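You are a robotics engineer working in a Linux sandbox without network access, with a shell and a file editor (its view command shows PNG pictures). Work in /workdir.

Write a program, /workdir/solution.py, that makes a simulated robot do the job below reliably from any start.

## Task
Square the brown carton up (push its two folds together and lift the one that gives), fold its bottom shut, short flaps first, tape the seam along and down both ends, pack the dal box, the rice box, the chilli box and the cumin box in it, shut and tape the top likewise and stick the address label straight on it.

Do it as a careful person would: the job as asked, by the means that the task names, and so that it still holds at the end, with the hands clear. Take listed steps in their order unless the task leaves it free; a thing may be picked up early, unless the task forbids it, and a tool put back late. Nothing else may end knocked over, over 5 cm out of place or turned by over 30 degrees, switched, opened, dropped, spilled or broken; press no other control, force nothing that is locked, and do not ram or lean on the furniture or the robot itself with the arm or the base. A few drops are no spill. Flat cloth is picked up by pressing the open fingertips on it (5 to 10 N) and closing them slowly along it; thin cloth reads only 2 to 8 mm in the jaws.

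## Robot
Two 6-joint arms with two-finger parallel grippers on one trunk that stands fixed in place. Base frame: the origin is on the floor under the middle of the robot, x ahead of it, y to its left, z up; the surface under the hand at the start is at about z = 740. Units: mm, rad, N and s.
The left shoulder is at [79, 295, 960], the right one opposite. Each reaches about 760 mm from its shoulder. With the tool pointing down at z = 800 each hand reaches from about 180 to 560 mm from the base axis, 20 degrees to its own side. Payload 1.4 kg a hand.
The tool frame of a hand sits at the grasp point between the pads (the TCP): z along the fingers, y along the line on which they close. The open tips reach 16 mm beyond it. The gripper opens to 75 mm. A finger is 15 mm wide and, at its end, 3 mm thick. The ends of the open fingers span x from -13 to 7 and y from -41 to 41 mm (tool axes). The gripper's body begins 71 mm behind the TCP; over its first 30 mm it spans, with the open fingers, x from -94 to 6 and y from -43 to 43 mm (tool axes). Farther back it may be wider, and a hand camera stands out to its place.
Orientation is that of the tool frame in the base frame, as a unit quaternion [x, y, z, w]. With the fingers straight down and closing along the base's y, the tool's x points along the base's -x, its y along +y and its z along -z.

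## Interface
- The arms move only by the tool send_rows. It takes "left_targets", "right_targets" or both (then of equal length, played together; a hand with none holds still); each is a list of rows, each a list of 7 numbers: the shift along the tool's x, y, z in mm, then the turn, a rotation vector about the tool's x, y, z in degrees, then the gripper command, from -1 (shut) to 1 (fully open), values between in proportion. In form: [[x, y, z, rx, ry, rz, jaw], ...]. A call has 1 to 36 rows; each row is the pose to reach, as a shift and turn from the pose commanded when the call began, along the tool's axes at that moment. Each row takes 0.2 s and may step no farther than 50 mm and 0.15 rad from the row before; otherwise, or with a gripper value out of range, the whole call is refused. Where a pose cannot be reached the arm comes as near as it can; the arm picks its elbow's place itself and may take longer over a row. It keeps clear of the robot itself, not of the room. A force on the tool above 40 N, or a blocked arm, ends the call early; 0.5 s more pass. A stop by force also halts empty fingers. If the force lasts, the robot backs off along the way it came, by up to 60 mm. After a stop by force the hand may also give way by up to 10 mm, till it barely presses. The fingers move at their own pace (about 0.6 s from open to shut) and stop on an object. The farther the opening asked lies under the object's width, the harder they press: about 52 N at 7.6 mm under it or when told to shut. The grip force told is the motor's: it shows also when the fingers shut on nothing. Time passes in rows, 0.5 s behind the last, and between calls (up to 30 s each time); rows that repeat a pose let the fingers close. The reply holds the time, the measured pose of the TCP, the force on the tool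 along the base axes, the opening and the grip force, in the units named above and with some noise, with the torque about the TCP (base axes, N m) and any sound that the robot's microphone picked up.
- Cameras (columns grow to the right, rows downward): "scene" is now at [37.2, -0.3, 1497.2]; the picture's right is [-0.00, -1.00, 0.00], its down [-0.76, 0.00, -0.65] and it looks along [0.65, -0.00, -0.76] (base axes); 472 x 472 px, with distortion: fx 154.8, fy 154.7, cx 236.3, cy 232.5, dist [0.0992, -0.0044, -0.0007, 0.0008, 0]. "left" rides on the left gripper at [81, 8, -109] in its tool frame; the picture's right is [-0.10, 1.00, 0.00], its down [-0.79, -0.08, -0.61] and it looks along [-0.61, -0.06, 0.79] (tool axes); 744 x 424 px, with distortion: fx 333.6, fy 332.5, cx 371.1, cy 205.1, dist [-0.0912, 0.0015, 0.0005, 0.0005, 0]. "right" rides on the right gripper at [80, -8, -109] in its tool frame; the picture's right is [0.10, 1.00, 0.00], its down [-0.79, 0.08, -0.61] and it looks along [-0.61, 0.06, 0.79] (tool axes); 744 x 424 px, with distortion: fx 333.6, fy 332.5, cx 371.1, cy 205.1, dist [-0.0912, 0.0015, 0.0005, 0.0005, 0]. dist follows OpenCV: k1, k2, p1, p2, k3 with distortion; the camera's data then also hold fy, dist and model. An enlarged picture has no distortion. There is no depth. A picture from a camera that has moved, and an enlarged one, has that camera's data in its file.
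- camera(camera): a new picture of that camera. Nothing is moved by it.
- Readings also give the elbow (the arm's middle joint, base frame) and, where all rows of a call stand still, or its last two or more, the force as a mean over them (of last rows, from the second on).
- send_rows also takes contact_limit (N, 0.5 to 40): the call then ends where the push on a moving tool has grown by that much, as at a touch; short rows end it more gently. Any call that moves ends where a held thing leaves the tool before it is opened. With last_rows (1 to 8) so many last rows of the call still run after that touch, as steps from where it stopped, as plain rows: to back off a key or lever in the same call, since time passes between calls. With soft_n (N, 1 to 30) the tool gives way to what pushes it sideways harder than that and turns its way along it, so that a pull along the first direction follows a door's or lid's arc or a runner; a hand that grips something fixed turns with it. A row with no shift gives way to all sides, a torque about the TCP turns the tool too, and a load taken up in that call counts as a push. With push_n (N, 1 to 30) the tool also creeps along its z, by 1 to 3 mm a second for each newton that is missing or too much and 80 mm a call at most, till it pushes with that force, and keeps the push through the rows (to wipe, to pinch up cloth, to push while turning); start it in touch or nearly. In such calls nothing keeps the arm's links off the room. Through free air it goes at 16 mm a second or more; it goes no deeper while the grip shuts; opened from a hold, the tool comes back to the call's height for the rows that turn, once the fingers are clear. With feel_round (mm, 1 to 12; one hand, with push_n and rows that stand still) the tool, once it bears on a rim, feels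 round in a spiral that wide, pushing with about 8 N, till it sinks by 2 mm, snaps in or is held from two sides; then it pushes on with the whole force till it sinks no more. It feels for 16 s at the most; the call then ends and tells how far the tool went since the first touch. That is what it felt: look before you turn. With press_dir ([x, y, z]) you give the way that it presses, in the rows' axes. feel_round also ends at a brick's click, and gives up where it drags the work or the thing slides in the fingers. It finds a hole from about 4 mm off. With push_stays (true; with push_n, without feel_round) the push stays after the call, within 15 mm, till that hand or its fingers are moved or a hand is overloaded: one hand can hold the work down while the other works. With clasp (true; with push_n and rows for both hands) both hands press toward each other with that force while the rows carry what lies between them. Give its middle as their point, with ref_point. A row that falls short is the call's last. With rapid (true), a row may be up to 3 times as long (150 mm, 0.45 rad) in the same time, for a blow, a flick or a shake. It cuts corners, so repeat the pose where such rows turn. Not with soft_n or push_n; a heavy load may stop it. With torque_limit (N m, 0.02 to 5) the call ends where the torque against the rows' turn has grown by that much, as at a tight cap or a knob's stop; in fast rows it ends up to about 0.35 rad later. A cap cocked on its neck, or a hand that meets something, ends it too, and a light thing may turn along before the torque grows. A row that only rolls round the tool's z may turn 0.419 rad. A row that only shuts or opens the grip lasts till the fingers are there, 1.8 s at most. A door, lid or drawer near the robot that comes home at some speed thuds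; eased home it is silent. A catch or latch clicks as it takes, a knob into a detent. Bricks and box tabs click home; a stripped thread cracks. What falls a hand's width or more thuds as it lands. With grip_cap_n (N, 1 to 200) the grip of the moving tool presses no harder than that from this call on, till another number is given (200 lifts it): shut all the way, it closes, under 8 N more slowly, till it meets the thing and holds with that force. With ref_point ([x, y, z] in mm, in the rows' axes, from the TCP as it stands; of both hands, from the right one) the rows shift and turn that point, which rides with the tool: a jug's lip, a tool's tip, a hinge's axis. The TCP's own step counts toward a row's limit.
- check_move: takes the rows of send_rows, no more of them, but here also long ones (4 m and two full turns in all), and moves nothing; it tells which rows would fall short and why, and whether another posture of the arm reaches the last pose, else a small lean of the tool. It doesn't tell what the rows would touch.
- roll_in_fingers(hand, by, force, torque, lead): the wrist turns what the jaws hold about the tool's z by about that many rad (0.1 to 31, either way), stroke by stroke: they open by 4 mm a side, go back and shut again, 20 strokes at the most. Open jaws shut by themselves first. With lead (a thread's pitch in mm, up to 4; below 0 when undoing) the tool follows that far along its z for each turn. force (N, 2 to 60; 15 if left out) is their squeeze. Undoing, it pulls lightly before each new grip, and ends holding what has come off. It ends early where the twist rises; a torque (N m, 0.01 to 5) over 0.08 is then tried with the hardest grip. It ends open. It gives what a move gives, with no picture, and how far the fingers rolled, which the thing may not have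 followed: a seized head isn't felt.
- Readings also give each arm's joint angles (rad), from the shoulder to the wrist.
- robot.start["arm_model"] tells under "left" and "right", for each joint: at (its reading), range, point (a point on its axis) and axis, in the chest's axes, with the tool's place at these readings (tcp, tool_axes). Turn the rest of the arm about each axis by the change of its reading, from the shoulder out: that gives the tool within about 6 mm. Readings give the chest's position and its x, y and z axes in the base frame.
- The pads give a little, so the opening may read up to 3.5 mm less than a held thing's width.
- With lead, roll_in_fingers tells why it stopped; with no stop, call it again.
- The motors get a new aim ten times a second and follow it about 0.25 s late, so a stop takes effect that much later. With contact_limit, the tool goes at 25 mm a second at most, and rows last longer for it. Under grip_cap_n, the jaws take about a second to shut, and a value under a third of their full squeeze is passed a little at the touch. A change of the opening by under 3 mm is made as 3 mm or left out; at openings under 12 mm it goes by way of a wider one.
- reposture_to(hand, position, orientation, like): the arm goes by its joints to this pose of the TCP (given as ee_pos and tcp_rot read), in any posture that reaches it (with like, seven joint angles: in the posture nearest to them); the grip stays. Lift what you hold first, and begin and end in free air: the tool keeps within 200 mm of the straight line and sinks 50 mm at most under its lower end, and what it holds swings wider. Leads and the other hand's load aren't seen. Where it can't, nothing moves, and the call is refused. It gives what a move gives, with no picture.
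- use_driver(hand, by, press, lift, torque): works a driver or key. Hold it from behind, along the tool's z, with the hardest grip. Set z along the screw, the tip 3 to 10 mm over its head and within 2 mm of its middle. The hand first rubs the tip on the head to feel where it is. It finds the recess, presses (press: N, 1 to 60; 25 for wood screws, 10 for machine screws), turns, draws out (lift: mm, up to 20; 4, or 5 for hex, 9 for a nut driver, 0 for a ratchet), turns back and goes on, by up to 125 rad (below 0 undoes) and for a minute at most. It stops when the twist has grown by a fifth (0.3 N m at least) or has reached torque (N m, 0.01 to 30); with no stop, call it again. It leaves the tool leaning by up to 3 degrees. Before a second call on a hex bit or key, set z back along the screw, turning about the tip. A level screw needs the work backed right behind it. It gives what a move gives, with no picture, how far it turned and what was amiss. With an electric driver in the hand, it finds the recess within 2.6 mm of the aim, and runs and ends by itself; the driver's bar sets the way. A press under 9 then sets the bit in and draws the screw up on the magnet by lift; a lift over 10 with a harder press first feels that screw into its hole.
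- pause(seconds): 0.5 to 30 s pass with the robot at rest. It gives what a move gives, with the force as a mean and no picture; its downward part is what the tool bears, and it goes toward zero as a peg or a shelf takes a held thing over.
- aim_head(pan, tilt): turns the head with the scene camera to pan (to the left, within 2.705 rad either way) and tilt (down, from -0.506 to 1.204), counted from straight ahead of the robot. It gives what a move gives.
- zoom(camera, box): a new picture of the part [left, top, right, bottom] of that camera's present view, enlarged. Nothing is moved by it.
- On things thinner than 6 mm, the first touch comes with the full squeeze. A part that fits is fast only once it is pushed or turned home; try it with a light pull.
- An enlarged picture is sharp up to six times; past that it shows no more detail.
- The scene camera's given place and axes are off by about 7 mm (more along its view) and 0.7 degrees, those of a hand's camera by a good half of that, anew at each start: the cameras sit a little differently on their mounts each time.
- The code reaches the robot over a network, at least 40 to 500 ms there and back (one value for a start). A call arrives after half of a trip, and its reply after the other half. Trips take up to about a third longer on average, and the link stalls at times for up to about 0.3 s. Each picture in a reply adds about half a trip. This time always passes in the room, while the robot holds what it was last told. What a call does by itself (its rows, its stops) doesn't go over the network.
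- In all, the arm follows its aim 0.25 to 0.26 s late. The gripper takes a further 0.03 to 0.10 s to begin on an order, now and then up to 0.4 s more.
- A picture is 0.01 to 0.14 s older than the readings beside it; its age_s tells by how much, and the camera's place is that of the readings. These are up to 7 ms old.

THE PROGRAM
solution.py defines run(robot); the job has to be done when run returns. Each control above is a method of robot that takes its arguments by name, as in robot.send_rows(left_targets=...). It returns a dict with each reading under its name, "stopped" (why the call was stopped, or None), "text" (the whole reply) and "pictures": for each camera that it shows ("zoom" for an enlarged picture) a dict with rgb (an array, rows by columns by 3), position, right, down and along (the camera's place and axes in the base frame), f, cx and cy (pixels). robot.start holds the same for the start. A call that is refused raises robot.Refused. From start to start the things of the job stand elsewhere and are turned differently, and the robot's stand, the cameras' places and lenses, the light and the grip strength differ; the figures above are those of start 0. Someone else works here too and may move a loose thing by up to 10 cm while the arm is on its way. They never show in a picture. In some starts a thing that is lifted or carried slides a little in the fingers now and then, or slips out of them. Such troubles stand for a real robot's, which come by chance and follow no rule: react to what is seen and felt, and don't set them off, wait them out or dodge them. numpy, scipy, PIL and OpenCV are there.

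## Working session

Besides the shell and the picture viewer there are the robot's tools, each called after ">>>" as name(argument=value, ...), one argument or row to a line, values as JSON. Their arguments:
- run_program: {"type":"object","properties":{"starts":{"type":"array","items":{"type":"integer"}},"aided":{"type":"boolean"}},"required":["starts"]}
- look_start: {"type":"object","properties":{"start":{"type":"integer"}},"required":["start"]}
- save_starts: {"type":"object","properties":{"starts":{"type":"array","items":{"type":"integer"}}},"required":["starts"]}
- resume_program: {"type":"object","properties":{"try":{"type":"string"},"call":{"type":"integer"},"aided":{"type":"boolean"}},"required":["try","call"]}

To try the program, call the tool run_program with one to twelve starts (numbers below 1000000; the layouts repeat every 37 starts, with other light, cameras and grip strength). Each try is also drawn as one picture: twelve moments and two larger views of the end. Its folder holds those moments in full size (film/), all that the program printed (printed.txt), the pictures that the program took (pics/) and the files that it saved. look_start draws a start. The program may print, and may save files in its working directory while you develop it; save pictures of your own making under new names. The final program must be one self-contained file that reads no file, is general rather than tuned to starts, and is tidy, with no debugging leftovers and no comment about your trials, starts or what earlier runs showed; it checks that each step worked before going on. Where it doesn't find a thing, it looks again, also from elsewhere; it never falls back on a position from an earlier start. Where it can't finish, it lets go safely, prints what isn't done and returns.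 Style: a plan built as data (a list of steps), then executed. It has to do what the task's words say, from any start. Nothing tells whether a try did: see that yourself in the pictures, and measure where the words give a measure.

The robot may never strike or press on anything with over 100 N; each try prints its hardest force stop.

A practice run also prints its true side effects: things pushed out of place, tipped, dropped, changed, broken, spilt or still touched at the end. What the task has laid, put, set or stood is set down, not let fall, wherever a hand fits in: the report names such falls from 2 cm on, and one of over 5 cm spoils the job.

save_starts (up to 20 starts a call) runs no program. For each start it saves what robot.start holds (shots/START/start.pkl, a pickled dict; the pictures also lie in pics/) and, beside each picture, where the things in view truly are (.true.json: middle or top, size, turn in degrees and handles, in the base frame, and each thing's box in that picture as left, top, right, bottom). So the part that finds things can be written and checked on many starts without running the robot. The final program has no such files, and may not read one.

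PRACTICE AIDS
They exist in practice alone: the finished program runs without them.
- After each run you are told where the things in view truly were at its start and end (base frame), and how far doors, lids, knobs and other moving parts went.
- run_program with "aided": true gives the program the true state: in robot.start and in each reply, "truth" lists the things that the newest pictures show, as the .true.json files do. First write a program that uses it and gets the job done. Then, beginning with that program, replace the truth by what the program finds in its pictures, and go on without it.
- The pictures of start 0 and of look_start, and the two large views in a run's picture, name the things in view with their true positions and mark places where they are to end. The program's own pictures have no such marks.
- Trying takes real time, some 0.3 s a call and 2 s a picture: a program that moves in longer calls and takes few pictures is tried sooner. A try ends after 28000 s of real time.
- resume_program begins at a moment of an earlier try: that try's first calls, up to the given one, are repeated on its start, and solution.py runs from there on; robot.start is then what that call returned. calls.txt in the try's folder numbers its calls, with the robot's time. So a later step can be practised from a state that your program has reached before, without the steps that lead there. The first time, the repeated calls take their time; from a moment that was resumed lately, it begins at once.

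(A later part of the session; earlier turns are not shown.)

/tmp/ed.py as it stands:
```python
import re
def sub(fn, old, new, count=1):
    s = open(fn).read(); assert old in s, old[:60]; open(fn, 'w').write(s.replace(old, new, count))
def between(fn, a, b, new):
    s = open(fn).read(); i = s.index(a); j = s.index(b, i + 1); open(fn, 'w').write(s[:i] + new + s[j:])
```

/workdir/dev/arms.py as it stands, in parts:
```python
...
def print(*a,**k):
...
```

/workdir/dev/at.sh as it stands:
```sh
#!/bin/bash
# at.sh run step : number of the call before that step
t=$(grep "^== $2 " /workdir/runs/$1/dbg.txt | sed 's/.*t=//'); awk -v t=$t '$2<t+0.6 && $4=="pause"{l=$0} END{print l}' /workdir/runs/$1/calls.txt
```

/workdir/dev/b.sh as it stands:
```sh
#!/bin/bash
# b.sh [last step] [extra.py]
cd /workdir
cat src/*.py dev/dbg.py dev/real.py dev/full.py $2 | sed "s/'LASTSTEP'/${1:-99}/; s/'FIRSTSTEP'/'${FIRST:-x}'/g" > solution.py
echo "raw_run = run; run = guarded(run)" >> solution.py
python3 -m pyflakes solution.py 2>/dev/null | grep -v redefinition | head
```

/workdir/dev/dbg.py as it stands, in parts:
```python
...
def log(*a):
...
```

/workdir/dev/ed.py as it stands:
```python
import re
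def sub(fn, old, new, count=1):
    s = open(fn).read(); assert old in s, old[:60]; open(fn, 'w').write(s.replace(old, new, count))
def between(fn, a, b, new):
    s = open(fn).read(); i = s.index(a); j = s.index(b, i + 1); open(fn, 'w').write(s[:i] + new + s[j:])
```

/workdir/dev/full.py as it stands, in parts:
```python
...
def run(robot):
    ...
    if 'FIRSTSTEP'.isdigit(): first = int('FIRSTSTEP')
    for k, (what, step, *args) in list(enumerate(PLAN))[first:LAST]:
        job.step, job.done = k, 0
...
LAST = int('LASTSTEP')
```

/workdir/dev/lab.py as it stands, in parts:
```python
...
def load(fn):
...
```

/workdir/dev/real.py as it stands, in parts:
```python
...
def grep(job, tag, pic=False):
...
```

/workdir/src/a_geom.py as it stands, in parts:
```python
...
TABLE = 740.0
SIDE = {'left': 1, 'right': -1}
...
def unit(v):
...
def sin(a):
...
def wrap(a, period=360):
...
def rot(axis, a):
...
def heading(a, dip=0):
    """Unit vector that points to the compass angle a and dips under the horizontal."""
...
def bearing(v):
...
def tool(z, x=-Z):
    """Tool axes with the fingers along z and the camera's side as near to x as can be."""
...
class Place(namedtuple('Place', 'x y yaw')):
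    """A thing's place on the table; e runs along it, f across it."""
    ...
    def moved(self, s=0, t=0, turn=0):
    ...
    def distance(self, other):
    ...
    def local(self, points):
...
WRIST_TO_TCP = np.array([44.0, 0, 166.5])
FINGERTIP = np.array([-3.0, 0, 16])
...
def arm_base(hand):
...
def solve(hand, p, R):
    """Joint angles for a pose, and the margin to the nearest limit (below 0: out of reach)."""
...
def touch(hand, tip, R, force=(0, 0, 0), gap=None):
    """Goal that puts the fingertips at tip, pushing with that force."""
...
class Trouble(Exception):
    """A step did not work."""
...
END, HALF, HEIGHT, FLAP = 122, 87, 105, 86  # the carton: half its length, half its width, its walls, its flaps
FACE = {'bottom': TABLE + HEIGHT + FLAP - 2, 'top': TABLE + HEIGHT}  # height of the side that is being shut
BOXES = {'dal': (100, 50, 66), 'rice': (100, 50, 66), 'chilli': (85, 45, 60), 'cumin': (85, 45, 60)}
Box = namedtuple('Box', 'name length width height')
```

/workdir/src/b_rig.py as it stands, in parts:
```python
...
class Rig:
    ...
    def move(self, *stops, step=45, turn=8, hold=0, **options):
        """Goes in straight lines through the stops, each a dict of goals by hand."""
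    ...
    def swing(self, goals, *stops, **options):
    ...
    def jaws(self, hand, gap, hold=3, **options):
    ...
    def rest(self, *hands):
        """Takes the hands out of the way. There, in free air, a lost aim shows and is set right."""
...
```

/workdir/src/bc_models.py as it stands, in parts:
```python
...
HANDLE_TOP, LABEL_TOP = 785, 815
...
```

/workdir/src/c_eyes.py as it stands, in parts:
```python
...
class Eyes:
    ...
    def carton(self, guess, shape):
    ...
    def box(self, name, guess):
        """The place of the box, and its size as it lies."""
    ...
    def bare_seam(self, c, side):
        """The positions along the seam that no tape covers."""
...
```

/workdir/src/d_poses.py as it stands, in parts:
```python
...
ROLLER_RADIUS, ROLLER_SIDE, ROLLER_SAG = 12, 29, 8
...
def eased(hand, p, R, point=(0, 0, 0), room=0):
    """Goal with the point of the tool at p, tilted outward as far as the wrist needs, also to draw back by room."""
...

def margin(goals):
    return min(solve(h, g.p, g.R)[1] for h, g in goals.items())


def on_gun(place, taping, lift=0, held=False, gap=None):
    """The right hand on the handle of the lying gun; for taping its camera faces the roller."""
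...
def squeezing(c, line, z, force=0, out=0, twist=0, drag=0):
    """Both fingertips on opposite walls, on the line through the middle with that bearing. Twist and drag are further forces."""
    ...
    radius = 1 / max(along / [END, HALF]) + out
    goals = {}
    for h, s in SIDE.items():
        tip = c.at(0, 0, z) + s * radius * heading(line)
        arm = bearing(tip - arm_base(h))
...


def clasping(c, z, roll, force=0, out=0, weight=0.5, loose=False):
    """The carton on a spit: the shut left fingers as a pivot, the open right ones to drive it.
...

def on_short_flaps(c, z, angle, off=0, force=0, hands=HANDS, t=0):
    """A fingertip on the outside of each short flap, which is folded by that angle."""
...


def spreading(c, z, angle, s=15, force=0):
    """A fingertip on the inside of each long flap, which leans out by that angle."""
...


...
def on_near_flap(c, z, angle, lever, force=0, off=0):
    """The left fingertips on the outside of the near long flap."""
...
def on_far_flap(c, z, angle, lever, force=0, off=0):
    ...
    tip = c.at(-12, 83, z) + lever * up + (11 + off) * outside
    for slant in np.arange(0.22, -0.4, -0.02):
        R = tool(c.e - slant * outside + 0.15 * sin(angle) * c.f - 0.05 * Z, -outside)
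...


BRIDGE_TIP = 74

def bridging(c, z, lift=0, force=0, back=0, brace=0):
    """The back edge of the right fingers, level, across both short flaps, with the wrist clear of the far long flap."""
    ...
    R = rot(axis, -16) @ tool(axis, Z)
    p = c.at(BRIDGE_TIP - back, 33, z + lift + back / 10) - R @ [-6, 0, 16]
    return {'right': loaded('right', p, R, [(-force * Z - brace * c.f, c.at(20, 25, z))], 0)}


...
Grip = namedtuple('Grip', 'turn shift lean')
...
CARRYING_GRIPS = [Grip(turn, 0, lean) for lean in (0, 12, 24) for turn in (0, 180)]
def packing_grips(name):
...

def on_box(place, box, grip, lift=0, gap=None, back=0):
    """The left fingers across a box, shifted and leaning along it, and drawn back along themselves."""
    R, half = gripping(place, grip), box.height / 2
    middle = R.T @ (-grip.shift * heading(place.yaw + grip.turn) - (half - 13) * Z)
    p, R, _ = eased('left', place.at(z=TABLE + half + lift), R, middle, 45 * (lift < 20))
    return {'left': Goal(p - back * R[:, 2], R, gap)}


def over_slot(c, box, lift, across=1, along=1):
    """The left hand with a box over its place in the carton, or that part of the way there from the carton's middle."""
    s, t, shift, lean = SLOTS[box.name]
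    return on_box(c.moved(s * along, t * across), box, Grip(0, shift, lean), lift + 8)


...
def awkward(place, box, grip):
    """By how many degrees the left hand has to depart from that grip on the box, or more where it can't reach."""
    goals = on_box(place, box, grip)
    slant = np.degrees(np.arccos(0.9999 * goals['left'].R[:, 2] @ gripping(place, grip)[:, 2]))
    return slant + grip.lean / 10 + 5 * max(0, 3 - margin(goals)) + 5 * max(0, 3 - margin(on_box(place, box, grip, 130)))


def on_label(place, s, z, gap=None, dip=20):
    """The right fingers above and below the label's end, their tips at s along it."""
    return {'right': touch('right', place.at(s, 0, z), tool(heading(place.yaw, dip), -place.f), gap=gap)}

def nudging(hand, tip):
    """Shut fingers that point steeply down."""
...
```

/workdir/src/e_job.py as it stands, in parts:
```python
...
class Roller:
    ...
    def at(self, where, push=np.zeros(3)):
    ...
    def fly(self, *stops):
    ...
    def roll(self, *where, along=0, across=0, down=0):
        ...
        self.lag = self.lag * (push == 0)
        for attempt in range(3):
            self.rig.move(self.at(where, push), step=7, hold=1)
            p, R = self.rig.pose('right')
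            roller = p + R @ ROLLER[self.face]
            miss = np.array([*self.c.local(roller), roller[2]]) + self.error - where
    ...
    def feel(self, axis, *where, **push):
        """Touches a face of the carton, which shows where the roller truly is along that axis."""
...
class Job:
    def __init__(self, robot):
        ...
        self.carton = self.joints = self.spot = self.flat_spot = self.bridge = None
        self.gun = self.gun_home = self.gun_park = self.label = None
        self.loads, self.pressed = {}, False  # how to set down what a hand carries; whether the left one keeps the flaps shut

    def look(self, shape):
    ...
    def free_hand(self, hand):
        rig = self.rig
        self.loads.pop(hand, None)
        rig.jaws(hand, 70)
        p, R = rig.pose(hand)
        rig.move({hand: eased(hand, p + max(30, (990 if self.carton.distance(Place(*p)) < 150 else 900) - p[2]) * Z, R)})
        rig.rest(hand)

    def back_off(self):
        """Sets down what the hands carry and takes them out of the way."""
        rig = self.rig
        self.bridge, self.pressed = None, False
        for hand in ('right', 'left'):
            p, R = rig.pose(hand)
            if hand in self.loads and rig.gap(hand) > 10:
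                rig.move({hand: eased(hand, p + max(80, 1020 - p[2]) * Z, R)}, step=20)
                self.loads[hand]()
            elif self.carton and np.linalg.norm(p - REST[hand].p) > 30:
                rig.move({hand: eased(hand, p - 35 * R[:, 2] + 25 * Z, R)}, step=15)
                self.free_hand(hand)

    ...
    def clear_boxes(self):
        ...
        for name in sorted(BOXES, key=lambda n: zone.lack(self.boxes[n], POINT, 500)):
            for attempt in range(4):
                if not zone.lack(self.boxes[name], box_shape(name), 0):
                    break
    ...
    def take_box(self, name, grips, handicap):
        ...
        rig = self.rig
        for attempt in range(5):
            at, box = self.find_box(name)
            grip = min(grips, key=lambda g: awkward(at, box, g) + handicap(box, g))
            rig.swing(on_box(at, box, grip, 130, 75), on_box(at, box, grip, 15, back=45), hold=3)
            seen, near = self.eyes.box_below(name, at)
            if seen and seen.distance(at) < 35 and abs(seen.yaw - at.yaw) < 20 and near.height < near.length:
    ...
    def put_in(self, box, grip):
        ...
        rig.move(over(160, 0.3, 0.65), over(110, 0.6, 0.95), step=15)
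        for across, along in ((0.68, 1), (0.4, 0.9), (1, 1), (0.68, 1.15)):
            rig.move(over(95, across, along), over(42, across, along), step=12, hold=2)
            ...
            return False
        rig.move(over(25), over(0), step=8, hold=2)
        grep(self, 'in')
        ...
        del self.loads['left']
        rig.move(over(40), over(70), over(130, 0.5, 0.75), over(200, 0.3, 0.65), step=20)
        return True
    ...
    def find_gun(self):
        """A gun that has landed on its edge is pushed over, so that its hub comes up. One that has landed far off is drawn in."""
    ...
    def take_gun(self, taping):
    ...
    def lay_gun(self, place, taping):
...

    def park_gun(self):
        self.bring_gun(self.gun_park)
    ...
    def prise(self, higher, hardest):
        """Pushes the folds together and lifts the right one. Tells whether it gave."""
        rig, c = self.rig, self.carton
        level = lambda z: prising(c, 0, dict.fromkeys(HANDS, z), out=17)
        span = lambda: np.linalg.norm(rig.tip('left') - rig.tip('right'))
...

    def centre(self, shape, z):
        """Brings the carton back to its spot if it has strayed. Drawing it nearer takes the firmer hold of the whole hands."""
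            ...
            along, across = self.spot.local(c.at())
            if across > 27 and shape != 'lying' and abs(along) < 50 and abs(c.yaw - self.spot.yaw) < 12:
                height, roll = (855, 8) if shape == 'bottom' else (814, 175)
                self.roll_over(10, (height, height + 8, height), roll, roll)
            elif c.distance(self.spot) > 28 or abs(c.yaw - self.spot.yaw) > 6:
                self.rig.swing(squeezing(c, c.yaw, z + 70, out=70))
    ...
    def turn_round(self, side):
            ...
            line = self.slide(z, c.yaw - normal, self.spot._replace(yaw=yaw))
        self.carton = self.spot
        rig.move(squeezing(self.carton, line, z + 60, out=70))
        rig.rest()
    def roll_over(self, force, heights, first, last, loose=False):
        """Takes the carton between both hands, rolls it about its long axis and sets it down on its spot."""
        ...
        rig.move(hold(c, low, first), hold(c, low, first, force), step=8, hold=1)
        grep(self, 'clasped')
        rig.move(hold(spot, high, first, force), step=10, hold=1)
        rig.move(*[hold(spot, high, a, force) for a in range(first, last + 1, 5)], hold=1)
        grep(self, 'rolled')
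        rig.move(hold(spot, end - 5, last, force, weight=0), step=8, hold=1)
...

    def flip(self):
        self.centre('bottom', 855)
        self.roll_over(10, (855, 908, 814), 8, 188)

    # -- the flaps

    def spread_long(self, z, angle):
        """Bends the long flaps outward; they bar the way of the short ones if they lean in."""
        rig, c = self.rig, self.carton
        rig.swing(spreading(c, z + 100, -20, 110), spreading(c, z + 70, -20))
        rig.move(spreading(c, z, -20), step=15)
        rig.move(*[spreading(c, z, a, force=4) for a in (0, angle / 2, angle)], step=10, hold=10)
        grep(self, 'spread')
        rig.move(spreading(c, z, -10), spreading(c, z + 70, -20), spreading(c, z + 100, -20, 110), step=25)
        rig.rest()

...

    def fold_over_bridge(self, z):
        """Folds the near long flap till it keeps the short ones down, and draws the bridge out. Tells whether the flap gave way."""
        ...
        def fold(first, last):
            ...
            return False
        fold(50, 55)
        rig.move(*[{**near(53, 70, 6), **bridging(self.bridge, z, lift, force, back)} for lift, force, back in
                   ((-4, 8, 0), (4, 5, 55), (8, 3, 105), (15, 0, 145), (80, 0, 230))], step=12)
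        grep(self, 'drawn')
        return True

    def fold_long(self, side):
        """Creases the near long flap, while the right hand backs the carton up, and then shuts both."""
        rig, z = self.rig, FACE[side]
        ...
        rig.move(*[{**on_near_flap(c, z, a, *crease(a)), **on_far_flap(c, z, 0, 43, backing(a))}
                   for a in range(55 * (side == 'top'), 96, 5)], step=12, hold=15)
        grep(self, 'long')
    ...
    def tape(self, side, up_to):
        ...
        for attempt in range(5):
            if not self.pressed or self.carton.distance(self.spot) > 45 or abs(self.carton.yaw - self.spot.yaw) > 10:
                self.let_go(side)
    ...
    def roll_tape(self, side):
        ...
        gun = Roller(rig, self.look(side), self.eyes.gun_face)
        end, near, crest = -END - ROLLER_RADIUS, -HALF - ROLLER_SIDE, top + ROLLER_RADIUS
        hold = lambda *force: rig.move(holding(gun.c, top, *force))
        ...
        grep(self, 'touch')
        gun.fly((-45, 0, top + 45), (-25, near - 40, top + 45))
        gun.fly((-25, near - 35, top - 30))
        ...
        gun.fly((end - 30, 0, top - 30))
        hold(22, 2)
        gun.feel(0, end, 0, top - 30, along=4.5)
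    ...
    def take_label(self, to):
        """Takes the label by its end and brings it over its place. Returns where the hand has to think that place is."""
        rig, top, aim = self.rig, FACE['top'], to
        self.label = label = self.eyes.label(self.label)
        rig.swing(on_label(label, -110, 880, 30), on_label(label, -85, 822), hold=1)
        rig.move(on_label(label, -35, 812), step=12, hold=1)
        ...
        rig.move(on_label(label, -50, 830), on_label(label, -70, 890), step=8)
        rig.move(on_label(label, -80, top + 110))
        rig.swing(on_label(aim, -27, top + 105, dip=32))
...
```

```bash
cd /workdir; python3 - <<'E'
exec(open('dev/ed.py').read())
P,J='src/d_poses.py','src/e_job.py'
# 1 clasp
between(P,"    goals = {}\n    for h, s in SIDE.items():\n        tip = c.at(s * (END + out), 0, z)","def on_short_flaps",'''    def turned(s, slant):
        aside = slant * rot(c.e, np.interp(roll, [25, 115], [38, 96])) @ c.f if loose else slant * c.f - 0.08 * Z
        axis = unit(aside - s * c.e)
        return tool(axis, rot(c.e, roll) @ c.f) if loose else rot(axis, -s * roll) @ tool(axis, c.f)

    goals = {}
    for h, s in SIDE.items():
        tip = c.at(s * (END + out), 0, z)
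        R = handiest(h, tip, (turned(s, slant) for slant in np.r_[0.1:0.6:0.01, 0.09:-0.05:-0.01]), 7)
        goals[h] = touch(h, tip, R, -s * force * c.e + weight * Z * (force > 0), 0 if s > 0 else 64 if loose else 50)
    return goals


def shoving(c, s, z, force=0, off=0):
    """The left fingertips on the near wall."""
    tip = c.at(s, -HALF - 4 - off, z)
    R = eased('left', tip, tool(heading(c.yaw - 135, 45)), FINGERTIP).R
    return {'left': touch('left', tip, R, force * c.f, 0)}


''')
sub(P,"def margin(goals):",'''def handiest(hand, tip, turns, enough):
    """The first of the turns that leaves the joints enough margin with the fingertips at tip, or else the best one."""
    tried = []
    for R in turns:
        tried.append((solve(hand, tip - R @ FINGERTIP, R)[1], R))
        if tried[-1][0] > enough:
            break
    return max(tried, key=lambda way: way[0])[1]


def margin(goals):''')
between(P,"    for slant in np.arange(0.22, -0.4, -0.02):","BRIDGE_TIP = 74",'''    turns = (tool(c.e - slant * outside + 0.15 * sin(angle) * c.f - 0.05 * Z, -outside) for slant in np.arange(0.22, -0.4, -0.02))
    return {'right': touch('right', tip, handiest('right', tip, turns, 4 + force / 2), -force * outside, 0)}


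''')
sub(P,"BRIDGE_TIP = 74","BRIDGE_TIP = 74, 33")
sub(P,"c.at(BRIDGE_TIP - back, 33, z + lift + back / 10)","c.moved(-back).at(*BRIDGE_TIP, z + lift + back / 10)")
# 5 cant
sub(P,'''def on_box(place, box, grip, lift=0, gap=None, back=0):
    """The left fingers across a box, shifted and leaning along it, and drawn back along themselves."""''','''def on_box(place, box, grip, lift=0, gap=None, back=0, cant=0):
    """The left fingers across a box, shifted and leaning along it, drawn back along themselves and canted with the box."""''')
sub(P,"place.at(z=TABLE + half + lift), R, middle,","place.at(z=TABLE + half + lift), rot(place.e, cant) @ R, middle,")
sub(P,'''or that part of the way there from the carton's middle."""''','''or that part of the way there from the carton's middle.

    It leans away from the long flap."""''')
sub(P,"Grip(0, shift, lean), lift + 8)","Grip(0, shift, lean), lift + 10, cant=-9 * np.sign(t))")
sub(J,"((0.68, 1), (0.4, 0.9), (1, 1), (0.68, 1.15))","((0.9, 1), (0.55, 0.9), (1.3, 1), (0.9, 1.15))")
sub(J,"rig.move(over(25), over(0), step=8, hold=2)","across = max(across, 1.15)\n        rig.move(over(25, across), over(0, across), step=8, hold=2)")
sub(J,"rig.move(over(40), over(70), over(130, 0.5, 0.75)","rig.move(over(40, across), over(70, across), over(130, 0.5, 0.75)")
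# 9 cramped
sub(P,"    return slant + grip.lean / 10 + 5","    cramp = max(0, 195 - np.hypot(*(goals['left'].p - goals['left'].R @ WRIST_TO_TCP - arm_base('left'))[:2]))\n    return slant + cramp + grip.lean / 10 + 5")
sub(P,"or more where it can't reach.","or more where it is cramped or can't reach.")
# 7 label
sub(P,"def on_label(place, s, z, gap=None, dip=20):","def on_label(place, s, z, gap=None, dip=20, force=0):")
sub(P,"-place.f), gap=gap)}","-place.f), -force * Z, gap)}")
between(J,"        rig.swing(on_label(label, -110, 880, 30)","        rig.move(on_label(label, -80, top + 110))",'''        rig.swing(on_label(label, -110, 890, 0), on_label(label, -10, 860))
        rig.move(on_label(label, -10, LABEL_TOP + 5), on_label(label, -10, LABEL_TOP + 5, force=4), step=6, hold=2)
        grep(self, 'dispenser')
        z = np.clip(rig.tip('right')[2] - 7, LABEL_TOP - 20, LABEL_TOP + 25)
        rig.move(on_label(label, -10, z + 35), on_label(label, -90, z + 35), on_label(label, -90, z + 5, 44), step=20, hold=1)
        rig.move(on_label(label, -35, z), step=12, hold=1)
        rig.jaws('right', 0)
        rig.move(on_label(label, -50, z + 18), on_label(label, -70, z + 78), step=8)
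''')
sub(J,'"""Takes the label by its end and brings it over its place. Returns where the hand has to think that place is."""','''"""Feels how high the label lies, takes it by its end and brings it over its place.

        Returns where the hand has to think that place is."""''')
# 8 gun
between(J,"        for attempt in range(5):\n            gun = self.find_gun()\n            if gun.distance(place)","    def park_gun",'''        aim, to = place, None
        for attempt in range(6):
            gun = self.find_gun()
            miss = wrap(np.array(gun) - place)
            if gun.distance(place) < 30 and abs(miss[2]) < 9:
                return
            if to == aim and gun.distance(place) < 60 and abs(miss[2]) < 20:
                aim = Place(*(aim - miss))
            taping, to = max(((taping, to) for to in (aim, self.gun_park) for taping in (False, True)),
                             key=lambda way: min(margin(on_gun(gun, way[0])), margin(on_gun(way[1], way[0])), 2))
            try:
                self.take_gun(taping)
                self.rig.move(on_gun(self.gun, taping, 100, True), step=25)
                self.lay_gun(to, taping)
            except Slipped:
                self.free_hand('right')
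                to = None
        raise Trouble('could not put the tape gun in its place')

''')
sub(J,'''        rig = self.rig
        try:
            rig.swing(on_gun(place, taping, 100, True), on_gun(place, taping, 30, True))
            rig.move(on_gun(place, taping, 0, True), on_gun(place, taping), step=10, hold=1)
        except Slipped:
            pass
        self.gun = place
''','''        self.rig.swing(on_gun(place, taping, 100, True), on_gun(place, taping, 30, True))
        self.gun = place
        self.rig.move(on_gun(place, taping, 0, True), on_gun(place, taping), step=10, hold=1)
''')
# 2 shove
sub(J,'''            if across > 27 and shape != 'lying' and abs(along) < 50 and abs(c.yaw - self.spot.yaw) < 12:
                height, roll = (855, 8) if shape == 'bottom' else (814, 175)
                self.roll_over(10, (height, height + 8, height), roll, roll)
''','''            in_line = shape != 'lying' and abs(along) < 50 and abs(c.yaw - self.spot.yaw) < 12
            if in_line and across > 27:
                height, roll = (855, 8) if shape == 'bottom' else (814, 175)
                self.roll_over(10, (height, height + 8, height), roll, roll)
            elif in_line and across < -22:
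                self.shove(z - 25, -across)
''')
sub(J,"        for attempt in range(3):\n            along, across","        for attempt in range(4):\n            along, across")
sub(J,"    def centre(self, shape, z):",'''    def shove(self, z, by):
        """Pushes the carton away, in line with the middle of its load."""
        rig, c = self.rig, self.carton
        packed = len(BOXES) - len(self.boxes)
        s = 35 * (packed > 0) * np.sign(c.e @ self.heavy_end)
        rig.swing(shoving(c, s + 60, z + 130, off=45), shoving(c, s, z, off=30))
        rig.move(shoving(c, s, z), shoving(c.moved(t=by), s, z, 1 + 1.2 * packed), step=8, hold=2)
        grep(self, 'shoved')
        rig.move(shoving(c, s, z, off=15), shoving(c, s + 60, z + 130, off=45), step=25)
        self.carton = c.moved(t=by)
        rig.rest('left')

    def centre(self, shape, z):''')
sub(J,"s = 35 * (packed > 0) * np.sign(c.e @ self.heavy_end)","s = 30 * (packed > 0) * self.heavy_end")
sub(J,"        self.gun = self.gun_home = self.gun_park = self.label = None\n","        self.gun = self.gun_home = self.gun_park = self.label = None\n        self.heavy_end = 1  # the side of the carton on which the heavy boxes are\n")
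sub(J,"        self.carton = self.spot\n        rig.move(squeezing(self.carton, line","        self.carton, self.heavy_end = self.spot, self.heavy_end * (1 if side == 'bottom' else -1)\n        rig.move(squeezing(self.carton, line")
sub(J,"        grep(self, 'clasped')\n","""        grep(self, 'clasped')
        if abs(np.linalg.norm(rig.tip('left') - rig.tip('right')) - 2 * END) > 45:
            raise Trouble('the hands have missed the ends of the carton')
""")
between(J,"    def flip(self):","    # -- the flaps",'''    def flip(self):
        """Rolls the carton over till its taped seam is out of sight, and straightens a flap that has bent under it."""
        bent = False
        for attempt in range(3):
            if len(self.eyes.bare_seam(self.look('bottom'), 'bottom')) > 70:
                if bent:
                    self.centre('open', FACE['top'] - 35)
                    self.spread_long(FACE['top'], 20)
                return
            self.centre('bottom', 855)
            bent = self.joints[5] > 8
            self.roll_over(10, (855, 908, 814), 8, 188)
        raise Trouble('the carton did not turn over')

''')
between(J,"        rig.swing(spreading(c, z + 100, -20, 110), spreading(c, z + 70, -20))","        grep(self, 'spread')",'''        rig.swing(spreading(c, z + 120, -45, 110), spreading(c, z + 80, -45))
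        rig.move(spreading(c, z, -45), spreading(c, z, -20), step=15)
        rig.move(*[spreading(c, z, a, force=4) for a in (0, angle / 2, angle)], step=10, hold=10)
''')
sub(P,"def spreading(c, z, angle, s=15, force=0):","def spreading(c, z, angle, s=22, force=0):")
# 6 bridge
between(J,"        rig, c = self.rig, self.carton\n        rig.swing(bridging(c, z, 80, back=230)","    def fold_over_bridge",'''        rig = self.rig
        for aside in (-13, -28):
            c = self.carton.moved(t=aside)
            rig.swing(bridging(c, z, 80, back=230), bridging(c, z, 80, back=110), bridging(c, z, 75, back=65))
            rig.move(bridging(c, z, 14, 2.5, 65), step=8, hold=1)
            grep(self, 'between')
            if rig.tip('right')[2] < z + 45:
                break
            rig.move(bridging(c, z, 75, back=65), bridging(c, z, 80, back=110), step=15)
        else:
            raise Trouble('the hand does not get between the long flaps')
        rig.move(bridging(self.carton.moved(t=6), z, 20, 2.5, brace=-2), step=8, hold=2)
        grep(self, 'slid')
        s, t = self.carton.local(rig.tip('right')) - BRIDGE_TIP
        self.bridge = c = self.carton.moved(np.clip(-s, 0, 15), np.clip(t, -25, 10))
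        rig.move(bridging(c, z, 20, 2.5), bridging(c, z, -5, 8), bridging(c, z, -8, 22), step=8, hold=1, contact_limit=30)
        grep(self, 'bridge')

''')
sub(J,"        fold(50, 55)\n        rig.move(*[{**near(53, 70, 6),","        rig.move(*[{**near(45, 70, 5),")
sub(J,"        grep(self, 'drawn')\n        return True","        grep(self, 'drawn')\n        self.bridge = None\n        if self.look('top').distance(c) > 30:\n            raise Trouble('the hand has dragged the carton along')\n        return True")
sub(J,"range(55 * (side == 'top'), 96, 5)","range(45 * (side == 'top'), 96, 5)")
sub(J,"            if not self.pressed or self.carton.distance(self.spot) > 45 or abs(self.carton.yaw - self.spot.yaw) > 10:","            strayed = self.carton.distance(self.spot) > 45 or abs(self.carton.yaw - self.spot.yaw) > 10\n            if not self.pressed or strayed or min(self.joints[:2]) < 35:")
# 3 far side feel
between(J,"        gun.fly((-45, 0, top + 45), (-25, near - 40","        hold(22, 2)",'''        gun.fly((-45, 0, top + 45), (-25, far + 30, top + 45), (-25, far + 30, top - 30))
        gun.feel(1, -25, far, top - 30, across=-3)
        grep(self, 'side')
        gun.fly((-25, far + 25, top - 28), (-25, far + 25, top + 50), (-80, 30, top + 50), (end - 35, 0, top + 45))
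        gun.fly((end - 30, 0, top - 30))
''')
sub(J,"end, near, crest = -END - ROLLER_RADIUS, -HALF - ROLLER_SIDE, top + ROLLER_RADIUS","end, far, crest = -END - ROLLER_RADIUS, HALF + ROLLER_SIDE, top + ROLLER_RADIUS")
sub(J,'''        for attempt in range(3):
            miss = self.roll(*where, **push)[axis]
            self.error[axis] -= np.clip(miss, -30, 30)
            if abs(miss) < 7:''','''        for attempt in range(5):
            miss = self.roll(*where, **push)[axis]
            self.error[axis] -= np.clip(miss, -30, 30)
            log('   feel', axis, round(miss))
            if abs(miss) < 6:''')
E
sed -i 's/^grep/grep/' dev/f.sh; cat dev/f.sh; cat > /tmp/t1.py <<'E'
exec(open('dev/cal.py').read())
for c in (Place(370,-27,83),Place(360,30,90),Place(400,54,95),Place(330,0,90)):
    print(c,[round(margin(shoving(c,s,z,4,off))) for z in (785,869) for s in (-30,30) for off in (0,30)], [round(margin(shoving(c,s+60,z+130,0,45))) for z in (785,869) for s in (-30,30)], solve('left',*shoving(c,30,785,0,30)['left'][:2])[0].round())
c=Place(431,-28,81); print([round(margin(clasping(c,855,r,10))) for r in (8,20,40,188)], [round(margin(spreading(c,z,a))) for z,a in ((845,-45),(925,-45),(1009,-45))])
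import json,glob
for s in range(37):
    for f in glob.glob('/workdir/shots/%d/**/*scene*.true.json'%s,recursive=True)[:1]:
        d=json.load(open(f)); d=d['things'] if isinstance(d,dict) and 'things' in d else d
        for t in d:
            if t['name'].endswith(' box') and t['centre'][0]<300:
                n=t['name'][:-4]; at=Place(*t['centre'][:2],t['yaw']); b=Box(n,*BOXES[n]); print(s,n[:2],round(min(awkward(at,b,g) for g in packing_grips(n))),round(min(awkward(at,b,g) for g in CARRYING_GRIPS)),end='; ')
E
python3 /tmp/t1.py
```

```text
#!/bin/bash
sed "s#stops so far: [0-9]*##" | grep -v "^ *## [0-9]* *$" | grep -v "heard: rip\|heard: snap" | sed "s/  */ /g; s/\[ /[/g; s/,None//; s/\.0\b//g; s/\. / /g; s/\.\]/]/g" | cut -c1-${W:-190}
Place(x=370, y=-27, yaw=83) [37, 33, 26, 21, 44, 40, 34, 29] [34, 27, 51, 46] [ 57.  12. 154. -31.  94.   4.]
Place(x=360, y=30, yaw=90) [27, 24, 16, 12, 35, 32, 25, 22] [28, 22, 46, 42] [ 57.   4. 164. -32.  99.   9.]
Place(x=400, y=54, yaw=95) [30, 27, 19, 15, 37, 34, 28, 24] [30, 24, 48, 43] [ 49.   7. 161. -32.  96.   7.]
Place(x=330, y=0, yaw=90) [31, 28, 18, 15, 38, 36, 26, 24] [31, 23, 49, 43] [ 69.   6. 160. -29. 106.  17.]
[3, 3, 3, 6] [62, 44, 21]
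4 ri 2 1; 5 da 2 1; 10 da 2 1; 11 da 2 1; 13 da 2 1; 14 da 2 1; 20 da 2 1; 20 ch 10 1; 22 ri 2 1; 24 da 2 1; 26 da 2 1; 27 da 2 1; 29 da 2 1; 35 da 2 1; 35 cu 2 1; 
```

```bash
cd /workdir; python3 - <<'E'
exec(open('dev/ed.py').read())
P,J='src/d_poses.py','src/e_job.py'
between(P,"def shoving(","def on_short_flaps","")
sub(P,"cramp = max(0, 195 -","cramp = max(0, 205 -")
between(J,"    def shove(self, z, by):","    def centre(",'''    def shove(self, z, by):
        """Pushes the carton away, in line with the middle of its load."""
        rig, packed = self.rig, len(BOXES) - len(self.boxes)
        c = self.carton.moved(28 + 30 * (packed > 0) * self.heavy_end)
        clear = on_near_flap(c.moved(80), z, 0, 130, off=30)
        rig.swing(clear, on_near_flap(c, z, 0, 0, off=18))
        rig.move(on_near_flap(c, z, 0, 0), on_near_flap(c.moved(t=by), z, 0, 0, 1 + 1.2 * packed), step=8, hold=2)
        grep(self, 'shoved')
        rig.move(on_near_flap(c, z, 0, 0, off=10), clear, step=25)
        self.carton = self.carton.moved(t=by)
        rig.rest('left')

''')
sub(J,"self.shove(z - 25, -across)","self.shove(850 if shape == 'bottom' else 822, -across)")
E
sed -i 's/grep -v "^ \*## \[0-9\]\* \*\$"/grep -v "^ *## [0-9]* *$" | grep -v "## [0-9]* *, the hardest at [0-9]* N$"/' dev/f.sh; cat dev/f.sh | cut -c1-150; dev/b.sh 13; cat > /tmp/t1.py <<'E'
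exec(open('dev/cal.py').read())
for c in (Place(370,-27,83),Place(384,23,89),Place(400,54,95),Place(350,0,90)):
    print(c,[round(margin(on_near_flap(c.moved(28+s),z,0,0,0,off))) for z in (822,850) for s in (-30,30) for off in (0,18)], [round(margin(on_near_flap(c.moved(108+s),z,0,130,0,30))) for z in (822,850) for s in (-30,30)], solve('left',*on_near_flap(c.moved(28),822,0,0,0,18)['left'][:2])[0].round())
E
python3 /tmp/t1.py; for a in "23 12" "8 12" "20 7" "25 24" "26 13" "8 17" "21 17" "22 25"; do set -- $a; echo $a $(dev/at.sh 091_start$1 $2); done
```

```text
#!/bin/bash
sed "s#stops so far: [0-9]*##" | grep -v "^ *## [0-9]* *$" | grep -v "## [0-9]* *, the hardest at [0-9]* N$" | grep -v "heard: rip\|heard: snap" | sed
Place(x=370, y=-27, yaw=83) [2, 1, 2, 1, 11, 10, 3, 1] [8, 4, 14, 11] [ 61.  34. 167. -86.  99.   2.]
Place(x=384, y=23, yaw=89) [2, 1, 1, 1, 7, 6, 1, 1] [5, 3, 11, 10] [ 57.  36. 172. -86. 101.   3.]
Place(x=400, y=54, yaw=95) [1, 2, 1, 2, 7, 6, 1, 1] [5, 3, 11, 9] [ 55.  37. 172. -86. 104.   4.]
Place(x=350, y=0, yaw=90) [1, 2, 1, 1, 10, 10, 2, 1] [6, 3, 12, 9] [ 71.  34. 170. -86. 115.   7.]
23 12 316 686.5 s pause
8 12 421 986.2 s pause
20 7 173 368.9 s pause
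25 24 855 2233.3 s pause
26 13 324 679.9 s pause
8 17 621 1498.5 s pause
21 17 671 1629.5 s pause
22 25 632 1416.0 s pause
```

```bash
cd /workdir; cat > /tmp/t1.py <<'E'
exec(open('dev/cal.py').read())
for h,tip in (('left',[400,300,800]),('right',[450,-400,828])):
    g=nudging(h,np.array(tip,float))[h]; print(h,solve(h,g.p,g.R)[0].round(),round(solve(h,g.p,g.R)[1]),g.R.round(2).T)
for c in (Place(370,-27,83),Place(384,23,89),Place(400,54,95),Place(350,0,90)):
  o=[]
  for dip in (50,62,75):
    for z in (822,865):
        tip=c.at(0,-HALF-20,z); R=tool(heading(c.yaw-110,dip),c.e); q,m=solve('left',tip-R@FINGERTIP,R); o.append(round(m))
  print(c,o,q.round())
E
python3 /tmp/t1.py; grep -l "topple\|nudg" src_bak*/d_poses.py; grep -h -A2 "def nudging" src_bak[345]/d_poses.py
```

```text
left [  -0.   18.  124.   38.   90. -180.] -62 [[ 1.  0.  0.]
 [ 0. -1.  0.]
 [ 0.  0. -1.]]
right [-14.  26. 104.  50.  90. 180.] -62 [[ 0.97 -0.25  0.  ]
 [-0.25 -0.97  0.  ]
 [ 0.    0.   -1.  ]]
Place(x=370, y=-27, yaw=83) [43, 47, 54, 58, 53, 44] [ 65.  21. 103.  44.  99. -34.]
Place(x=384, y=23, yaw=89) [38, 42, 48, 53, 55, 46] [ 60.  17. 109.  42.  99. -32.]
Place(x=400, y=54, yaw=95) [38, 43, 48, 53, 55, 46] [ 56.  16. 110.  42. 100. -30.]
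Place(x=350, y=0, yaw=90) [44, 48, 52, 57, 53, 44] [ 67.  19. 107.  44. 101. -25.]
src_bak3/d_poses.py
src_bak4/d_poses.py
src_bak5/d_poses.py
src_bak6/d_poses.py
def nudging(hand, tip):
    """Shut fingers that point steeply down."""
    return {hand: eased(hand, tip, tool(-Z, heading(bearing(tip - arm_base(hand)))), FINGERTIP)._replace(gap=0)}
--
def nudging(hand, tip):
    """Shut fingers that point steeply down."""
    return {hand: eased(hand, tip, tool(-Z, heading(bearing(tip - arm_base(hand)))), FINGERTIP)._replace(gap=0)}
--
def nudging(hand, tip):
    """Shut fingers that point steeply down."""
    return {hand: eased(hand, tip, tool(-Z, heading(bearing(tip - arm_base(hand)))), FINGERTIP)._replace(gap=0)}
```

```bash
cd /workdir; python3 - <<'E'
exec(open('dev/ed.py').read())
P,J='src/d_poses.py','src/e_job.py'
sub(P,"tool(-Z, heading(bearing(tip - arm_base(hand)))), FINGERTIP)._replace(gap=0)","tool(-Z, arm_base(hand) - tip), FINGERTIP)._replace(gap=0)")
sub(P,"def on_short_flaps(",'''def shoving(c, z, force=0, off=0):
    """The left fingertips on the near wall."""
    return {'left': touch('left', c.at(0, -HALF - 4 - off, z), tool(heading(c.yaw - 105, 52), c.e), force * c.f, 0)}


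def on_short_flaps(''')
between(J,"        c = self.carton.moved(28 + 30","        self.carton = self.carton.moved(t=by)",'''        c = self.carton.moved(30 * (packed > 0) * self.heavy_end)
        rig.swing(shoving(c, 970, off=30))
        rig.move(shoving(c, z, off=25), step=25)
        rig.move(shoving(c, z), shoving(c.moved(t=by), z, 1 + 1.2 * packed), step=8, hold=2)
        grep(self, 'shoved')
        rig.move(shoving(c, z, off=15), shoving(c, 970, off=30), step=25)
''')
sub(J,"self.shove(850 if shape == 'bottom' else 822, -across)","self.shove(850 if shape == 'bottom' else 810, -across)")
E
dev/b.sh 14; cat dev/at.sh
```

```text
#!/bin/bash
# at.sh run step : number of the call before that step
t=$(grep "^== $2 " /workdir/runs/$1/dbg.txt | sed 's/.*t=//'); awk -v t=$t '$2<t+0.6 && $4=="pause"{l=$0} END{print l}' /workdir/runs/$1/calls.txt
```

>>> resume_program(
  try="091_start23",
  call=316,
  aided=true,
)

```text
start 23: the program ran to its end; ended at 769 s after 34 calls; force stops 0; side effects: none; picture: runs/092_start23/film.png
truly, at the start (base frame, mm): brown carton middle [343.0, -65.0, 742.0], turned -84.0 degrees; dal box middle [634.0, 53.0, 773.0], turned -44.0 degrees; brown carton inside top [299.0, -70.0, 828.0], turned -84.0 degrees; rice box middle [358.0, 160.0, 773.0], turned -99.0 degrees; chilli box middle [465.0, 150.0, 770.0], turned -63.0 degrees; cumin box middle [657.0, 227.0, 770.0], turned -11.0 degrees; address label middle [642.0, -473.0, 815.0], turned -90.0 degrees; brown carton back wall middle [362.0, -234.0, 752.0], turned to 178.0 degrees (shut 90.0, open 0.0); brown carton back bottom flap middle [269.0, -244.0, 752.0], turned to 0.0 degrees (shut 90.0, open 0.0); brown carton back top flap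 middle [455.0, -223.0, 752.0], turned to 0.0 degrees (shut 90.0, open 0.0); brown carton front bottom flap middle [250.0, -75.0, 742.0], turned to 0.0 degrees (shut 90.0, open 0.0); brown carton left wall middle [339.0, -30.0, 749.0], turned to 2.0 degrees (shut 90.0, open 0.0); brown carton front top flap middle [437.0, -54.0, 742.0], turned to 0.0 degrees (shut 90.0, open 0.0); brown carton left bottom flap middle [250.0, -40.0, 749.0], turned to 0.0 degrees (shut 90.0, open 0.0); brown carton left top flap middle [429.0, -20.0, 749.0], turned to 0.0 degrees (shut 90.0, open 0.0); red tape gun middle [439.0, -510.0, 769.0], turned -6.0 degrees
truly, at the end (base frame, mm): brown carton middle [353.0, -24.0, 792.0], turned 88.0 degrees; dal box middle [485.0, 25.0, 780.0], turned -94.0 degrees; rice box middle [459.0, 378.0, 773.0], turned -1.0 degrees; chilli box middle [583.0, 359.0, 770.0], turned -1.0 degrees; cumin box middle [657.0, 227.0, 770.0], turned -11.0 degrees; address label middle [642.0, -473.0, 815.0], turned -90.0 degrees; red tape gun middle [333.0, -571.0, 769.0], turned -113.0 degrees
truly, parts that move: brown carton back wall turns from 90 (shut) to 0 (open) degrees: 178 at the start, 45 to 178 on the way, 90.6 at the end; brown carton back bottom flap turns from 90 (shut) to 0 (open) degrees: 0 at the start, -1.5 to 90.4 on the way, 90.3 at the end; brown carton back top flap turns from 90 (shut) to 0 (open) degrees: 0 at the start, -1.4 to 4.6 on the way, 0.3 at the end; brown carton front bottom flap turns from 90 (shut) to 0 (open) degrees: 0 at the start, -1.5 to 90.4 on the way, 90.3 at the end; brown carton left wall turns from 90 (shut) to 0 (open) degrees: 2 at the start, 2 to 135 on the way, 89.4 at the end; brown carton front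 top flap turns from 90 (shut) to 0 (open) degrees: 0 at the start, -0.7 to 4.2 on the way, 1.1 at the end; brown carton left bottom flap turns from 90 (shut) to 0 (open) degrees: 0 at the start, 0 to 151 on the way, 90.2 at the end; brown carton left top flap turns from 90 (shut) to 0 (open) degrees: 0 at the start, 0 to 1.7 on the way, 1.4 at the end
```

```bash
cd /workdir; W=170 dev/f.sh < runs/092_start23/dbg.txt | head -24
```

```text
restored 686.5 686.5
== 12 turn the carton over call 0 t=686
clasped t=702 l tip[446 99 854] e[20 24 -8] F[1 10 -1] g0 | r tip[412 -143 858] e[12 -19 -5] F[-1 -10 0] g50 i:([432,-24,922],82)
rolled t=714 l tip[465 95 900] e[13 22 -9] F[2 12 -2] g0 | r tip[427 -149 918] e[-2 -17 9] F[-1 -10 1] g50 i:([434,-28,853],86)
down t=717 l tip[462 96 802] e[10 23 -6] F[0 11 -2] g0 | r tip[432 -149 818] e[2 -17 9] F[-2 -10 3] g50 i:([436,-28,753],88)
== 13 pack the dal box call 16 t=731
half t=754 l tip[470 14 820] e[-6 -3 -9] F[0 0 -2] g47 i:([440,-27,748],88)
in t=756 l tip[477 17 783] e[-8 0 -5] F[-1 0 -1] g47 i:([440,-27,748],88)
== END t=769
```

```bash
cd /workdir; sed -i 's/\[first:LAST\]/[first:LAST if LAST > 0 else first - LAST]/' dev/full.py; dev/b.sh -3; grep -c "first - LAST" solution.py
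```

```text
1
```

>>> resume_program(
  try="091_start8",
  call=621,
  aided=true,
)

```text
start 8: the program ran to its end; ended at 2515 s after 315 calls; force stops 0; side effects: none; picture: runs/093_start8/film.png
truly, at the start (base frame, mm): dal box middle [301.0, 288.0, 773.0], turned 130.0 degrees; brown carton inside top [387.0, -68.0, 828.0], turned -110.0 degrees; rice box middle [463.0, 294.0, 773.0], turned 166.0 degrees; chilli box middle [427.0, 196.0, 770.0], turned -178.0 degrees; cumin box middle [611.0, 290.0, 770.0], turned 94.0 degrees; address label middle [668.0, -422.0, 815.0], turned -106.0 degrees; brown carton front bottom flap middle [340.0, -51.0, 742.0], turned to 0.0 degrees (shut 90.0, open 0.0); brown carton left bottom flap middle [356.0, -20.0, 749.0], turned to 0.0 degrees (shut 90.0, open 0.0); brown carton back bottom flap middle [283.0, -211.0, 752.0], turned to 0.0 degrees (shut 90.0, open 0.0); brown carton left wall middle [441.0, -50.0, 749.0], turned to 2.0 degrees (shut 90.0, open 0.0); brown carton back wall middle [372.0, -243.0, 752.0], turned to 178.0 degrees (shut 90.0, open 0.0); brown carton left top flap middle [525.0, -80.0, 749.0], turned to 0.0 degrees (shut 90.0, open 0.0); brown carton front top flap middle [517.0, -115.0, 742.0], turned to 0.0 degrees (shut 90.0, open 0.0); brown carton back top flap middle [460.0, -275.0, 752.0], turned to 0.0 degrees (shut 90.0, open 0.0)
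truly, at the end (base frame, mm): brown carton middle [368.0, 6.0, 792.0], turned 95.0 degrees; dal box middle [486.0, 62.0, 780.0], turned 95.0 degrees; brown carton inside top [455.0, 13.0, 748.0], turned 95.0 degrees; rice box middle [426.0, 40.0, 780.0], turned 96.0 degrees; chilli box middle [486.0, -50.0, 777.0], turned -89.0 degrees; address label middle [668.0, -422.0, 815.0], turned -106.0 degrees; red tape gun middle [350.0, -545.0, 769.0], turned -112.0 degrees
truly, parts that move: brown carton front bottom flap turns from 90 (shut) to 0 (open) degrees: 0 at the start, 0 to 90.3 on the way, 90 at the end; brown carton left bottom flap turns from 90 (shut) to 0 (open) degrees: 0 at the start, 0 to 150.4 on the way, 89.7 at the end; brown carton back bottom flap turns from 90 (shut) to 0 (open) degrees: 0 at the start, 0 to 90.4 on the way, 90 at the end; brown carton left wall turns from 90 (shut) to 0 (open) degrees: 2 at the start, 2 to 135 on the way, 88 at the end; brown carton back wall turns from 90 (shut) to 0 (open) degrees: 178 at the start, 45 to 178 on the way, 92.1 at the end; brown carton left top flap turns from 90 (shut) to 0 (open) degrees: 0 at the start, 0 to 110.9 on the way, 87.1 at the end; brown carton front top flap turns from 90 (shut) to 0 (open) degrees: 0 at the start, -16.3 to 25.4 on the way, 9.4 at the end; brown carton back top flap turns from 90 (shut) to 0 (open) degrees: 0 at the start, -6.4 to 9.7 on the way, -1.5 at the end
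```

>>> resume_program(
  try="091_start25",
  call=855,
  aided=true,
)

```text
start 25: the program ran to its end; ended at 2369 s after 70 calls; force stops 1, the hardest at 40 N; side effects: none; picture: runs/094_start25/film.png
truly, at the start (base frame, mm): brown carton middle [438.0, -41.0, 742.0], turned -81.0 degrees; dal box middle [375.0, 174.0, 773.0], turned -19.0 degrees; brown carton inside top [394.0, -48.0, 828.0], turned -81.0 degrees; rice box middle [448.0, 335.0, 773.0], turned 40.0 degrees; chilli box middle [571.0, 164.0, 770.0], turned 79.0 degrees; cumin box middle [575.0, 357.0, 770.0], turned -51.0 degrees; address label middle [759.0, -388.0, 815.0], turned -89.0 degrees; brown carton left bottom flap middle [344.0, -20.0, 749.0], turned to 0.0 degrees (shut 90.0, open 0.0); brown carton front bottom flap middle [346.0, -56.0, 742.0], turned to 0.0 degrees (shut 90.0, open 0.0); brown carton left wall middle [433.0, -6.0, 749.0], turned to 2.0 degrees (shut 90.0, open 0.0); brown carton back bottom flap middle [373.0, -223.0, 752.0], turned to 0.0 degrees (shut 90.0, open 0.0); brown carton back wall middle [465.0, -208.0, 752.0], turned to 178.0 degrees (shut 90.0, open 0.0); brown carton left top flap middle [521.0, 9.0, 749.0], turned to 0.0 degrees (shut 90.0, open 0.0); brown carton front top flap middle [531.0, -26.0, 742.0], turned to 0.0 degrees (shut 90.0, open 0.0); brown carton back top flap middle [558.0, -193.0, 752.0], turned to 0.0 degrees (shut 90.0, open 0.0)
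truly, at the end (base frame, mm): brown carton middle [515.0, 35.0, 792.0], turned -86.0 degrees; dal box middle [392.0, -26.0, 780.0], turned -88.0 degrees; brown carton inside top [429.0, 30.0, 748.0], turned -86.0 degrees; rice box middle [460.0, -26.0, 780.0], turned -86.0 degrees; chilli box middle [383.0, 102.0, 777.0], turned -85.0 degrees; cumin box middle [452.0, 104.0, 777.0], turned -86.0 degrees; address label middle [759.0, -388.0, 815.0], turned -89.0 degrees
truly, parts that move: brown carton left bottom flap turns from 90 (shut) to 0 (open) degrees: 0 at the start, 0 to 151.8 on the way, 89.7 at the end; brown carton front bottom flap turns from 90 (shut) to 0 (open) degrees: 0 at the start, -0.9 to 90.4 on the way, 90 at the end; brown carton left wall turns from 90 (shut) to 0 (open) degrees: 2 at the start, 2 to 135 on the way, 88.8 at the end; brown carton back bottom flap turns from 90 (shut) to 0 (open) degrees: 0 at the start, -0.2 to 90.4 on the way, 90 at the end; brown carton back wall turns from 90 (shut) to 0 (open) degrees: 178 at the start, 45 to 178 on the way, 91.2 at the end; brown carton left top flap turns from 90 (shut) to 0 (open) degrees: 0 at the start, -1.5 to 110.7 on the way, 89.9 at the end; brown carton front top flap turns from 90 (shut) to 0 (open) degrees: 0 at the start, -5.3 to 90.3 on the way, 90.2 at the end; brown carton back top flap turns from 90 (shut) to 0 (open) degrees: 0 at the start, -7.9 to 90.3 on the way, 90.2 at the end
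```

>>> resume_program(
  try="091_start20",
  call=173,
  aided=true,
)

```text
start 20: the program ran to its end; ended at 574 s after 82 calls; force stops 0; side effects: kit carton back bottom is still touched; kit carton front bottom is still touched; picture: runs/095_start20/film.png
truly, at the start (base frame, mm): dal box middle [292.0, 272.0, 773.0], turned -93.0 degrees; brown carton inside top [385.0, 90.0, 828.0], turned -122.0 degrees; rice box middle [362.0, 409.0, 773.0], turned 165.0 degrees; chilli box middle [222.0, 157.0, 770.0], turned 97.0 degrees; cumin box middle [649.0, 224.0, 770.0], turned 166.0 degrees; address label middle [647.0, -373.0, 815.0], turned -84.0 degrees; brown carton left bottom flap middle [365.0, 144.0, 749.0], turned to 0.0 degrees (shut 90.0, open 0.0); brown carton back bottom flap middle [253.0, -28.0, 752.0], turned to 0.0 degrees (shut 90.0, open 0.0); brown carton front bottom flap middle [343.0, 116.0, 742.0], turned to 0.0 degrees (shut 90.0, open 0.0); brown carton back wall middle [332.0, -78.0, 752.0], turned to 178.0 degrees (shut 90.0, open 0.0); brown carton left wall middle [441.0, 96.0, 749.0], turned to 2.0 degrees (shut 90.0, open 0.0); brown carton back top flap middle [412.0, -127.0, 752.0], turned to 0.0 degrees (shut 90.0, open 0.0); brown carton left top flap middle [517.0, 48.0, 749.0], turned to 0.0 degrees (shut 90.0, open 0.0); brown carton front top flap middle [502.0, 17.0, 742.0], turned to 0.0 degrees (shut 90.0, open 0.0)
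truly, at the end (base frame, mm): brown carton middle [522.0, 51.0, 876.0], turned 89.0 degrees; dal box middle [253.0, 440.0, 773.0], turned 84.0 degrees; brown carton inside top [435.0, 53.0, 921.0], turned 89.0 degrees; rice box middle [361.0, 457.0, 773.0], turned 174.0 degrees; chilli box middle [222.0, 157.0, 770.0], turned 97.0 degrees; cumin box middle [502.0, 461.0, 770.0], turned 173.0 degrees; address label middle [647.0, -373.0, 815.0], turned -84.0 degrees; brown carton right bottom flap middle [437.0, 131.0, 920.0], turned to 94.4 degrees (shut 90.0, open 0.0); brown carton back bottom flap middle [391.0, 52.0, 927.0], turned to 89.8 degrees (shut 90.0, open 0.0); brown carton front bottom flap middle [479.0, 52.0, 927.0], turned to 90.5 degrees (shut 90.0, open 0.0); brown carton right wall middle [437.0, 174.0, 876.0], turned to 90.3 degrees (shut 90.0, open 0.0); brown carton back wall middle [348.0, 53.0, 876.0], turned to 89.7 degrees (shut 90.0, open 0.0); brown carton left bottom flap middle [433.0, -27.0, 920.0], turned to 93.7 degrees (shut 90.0, open 0.0); brown carton right top flap middle [437.0, 174.0, 787.0], turned to 0.0 degrees (shut 90.0, open 0.0); brown carton back top flap middle [349.0, 53.0, 783.0], turned to 1.0 degrees (shut 90.0, open 0.0); brown carton front top flap middle [522.0, 51.0, 783.0], turned to -0.5 degrees (shut 90.0, open 0.0)
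truly, parts that move: brown carton left bottom flap turns from 90 (shut) to 0 (open) degrees: 0 at the start, 0 to 153.8 on the way, 93.7 at the end; brown carton back bottom flap turns from 90 (shut) to 0 (open) degrees: 0 at the start, -1.5 to 90.6 on the way, 89.8 at the end; brown carton front bottom flap turns from 90 (shut) to 0 (open) degrees: 0 at the start, -2.3 to 90.6 on the way, 90.5 at the end; brown carton back wall turns from 90 (shut) to 0 (open) degrees: 178 at the start, 45 to 178 on the way, 89.7 at the end; brown carton left wall turns from 90 (shut) to 0 (open) degrees: 2 at the start, 2 to 135 on the way, 90.3 at the end; brown carton back top flap turns from 90 (shut) to 0 (open) degrees: 0 at the start, -3.2 to 2.2 on the way, 1 at the end; brown carton left top flap turns from 90 (shut) to 0 (open) degrees: 0 at the start, 0 to 0 on the way, -0 at the end; brown carton front top flap turns from 90 (shut) to 0 (open) degrees: 0 at the start, -0.7 to 6 on the way, -0.5 at the end
```

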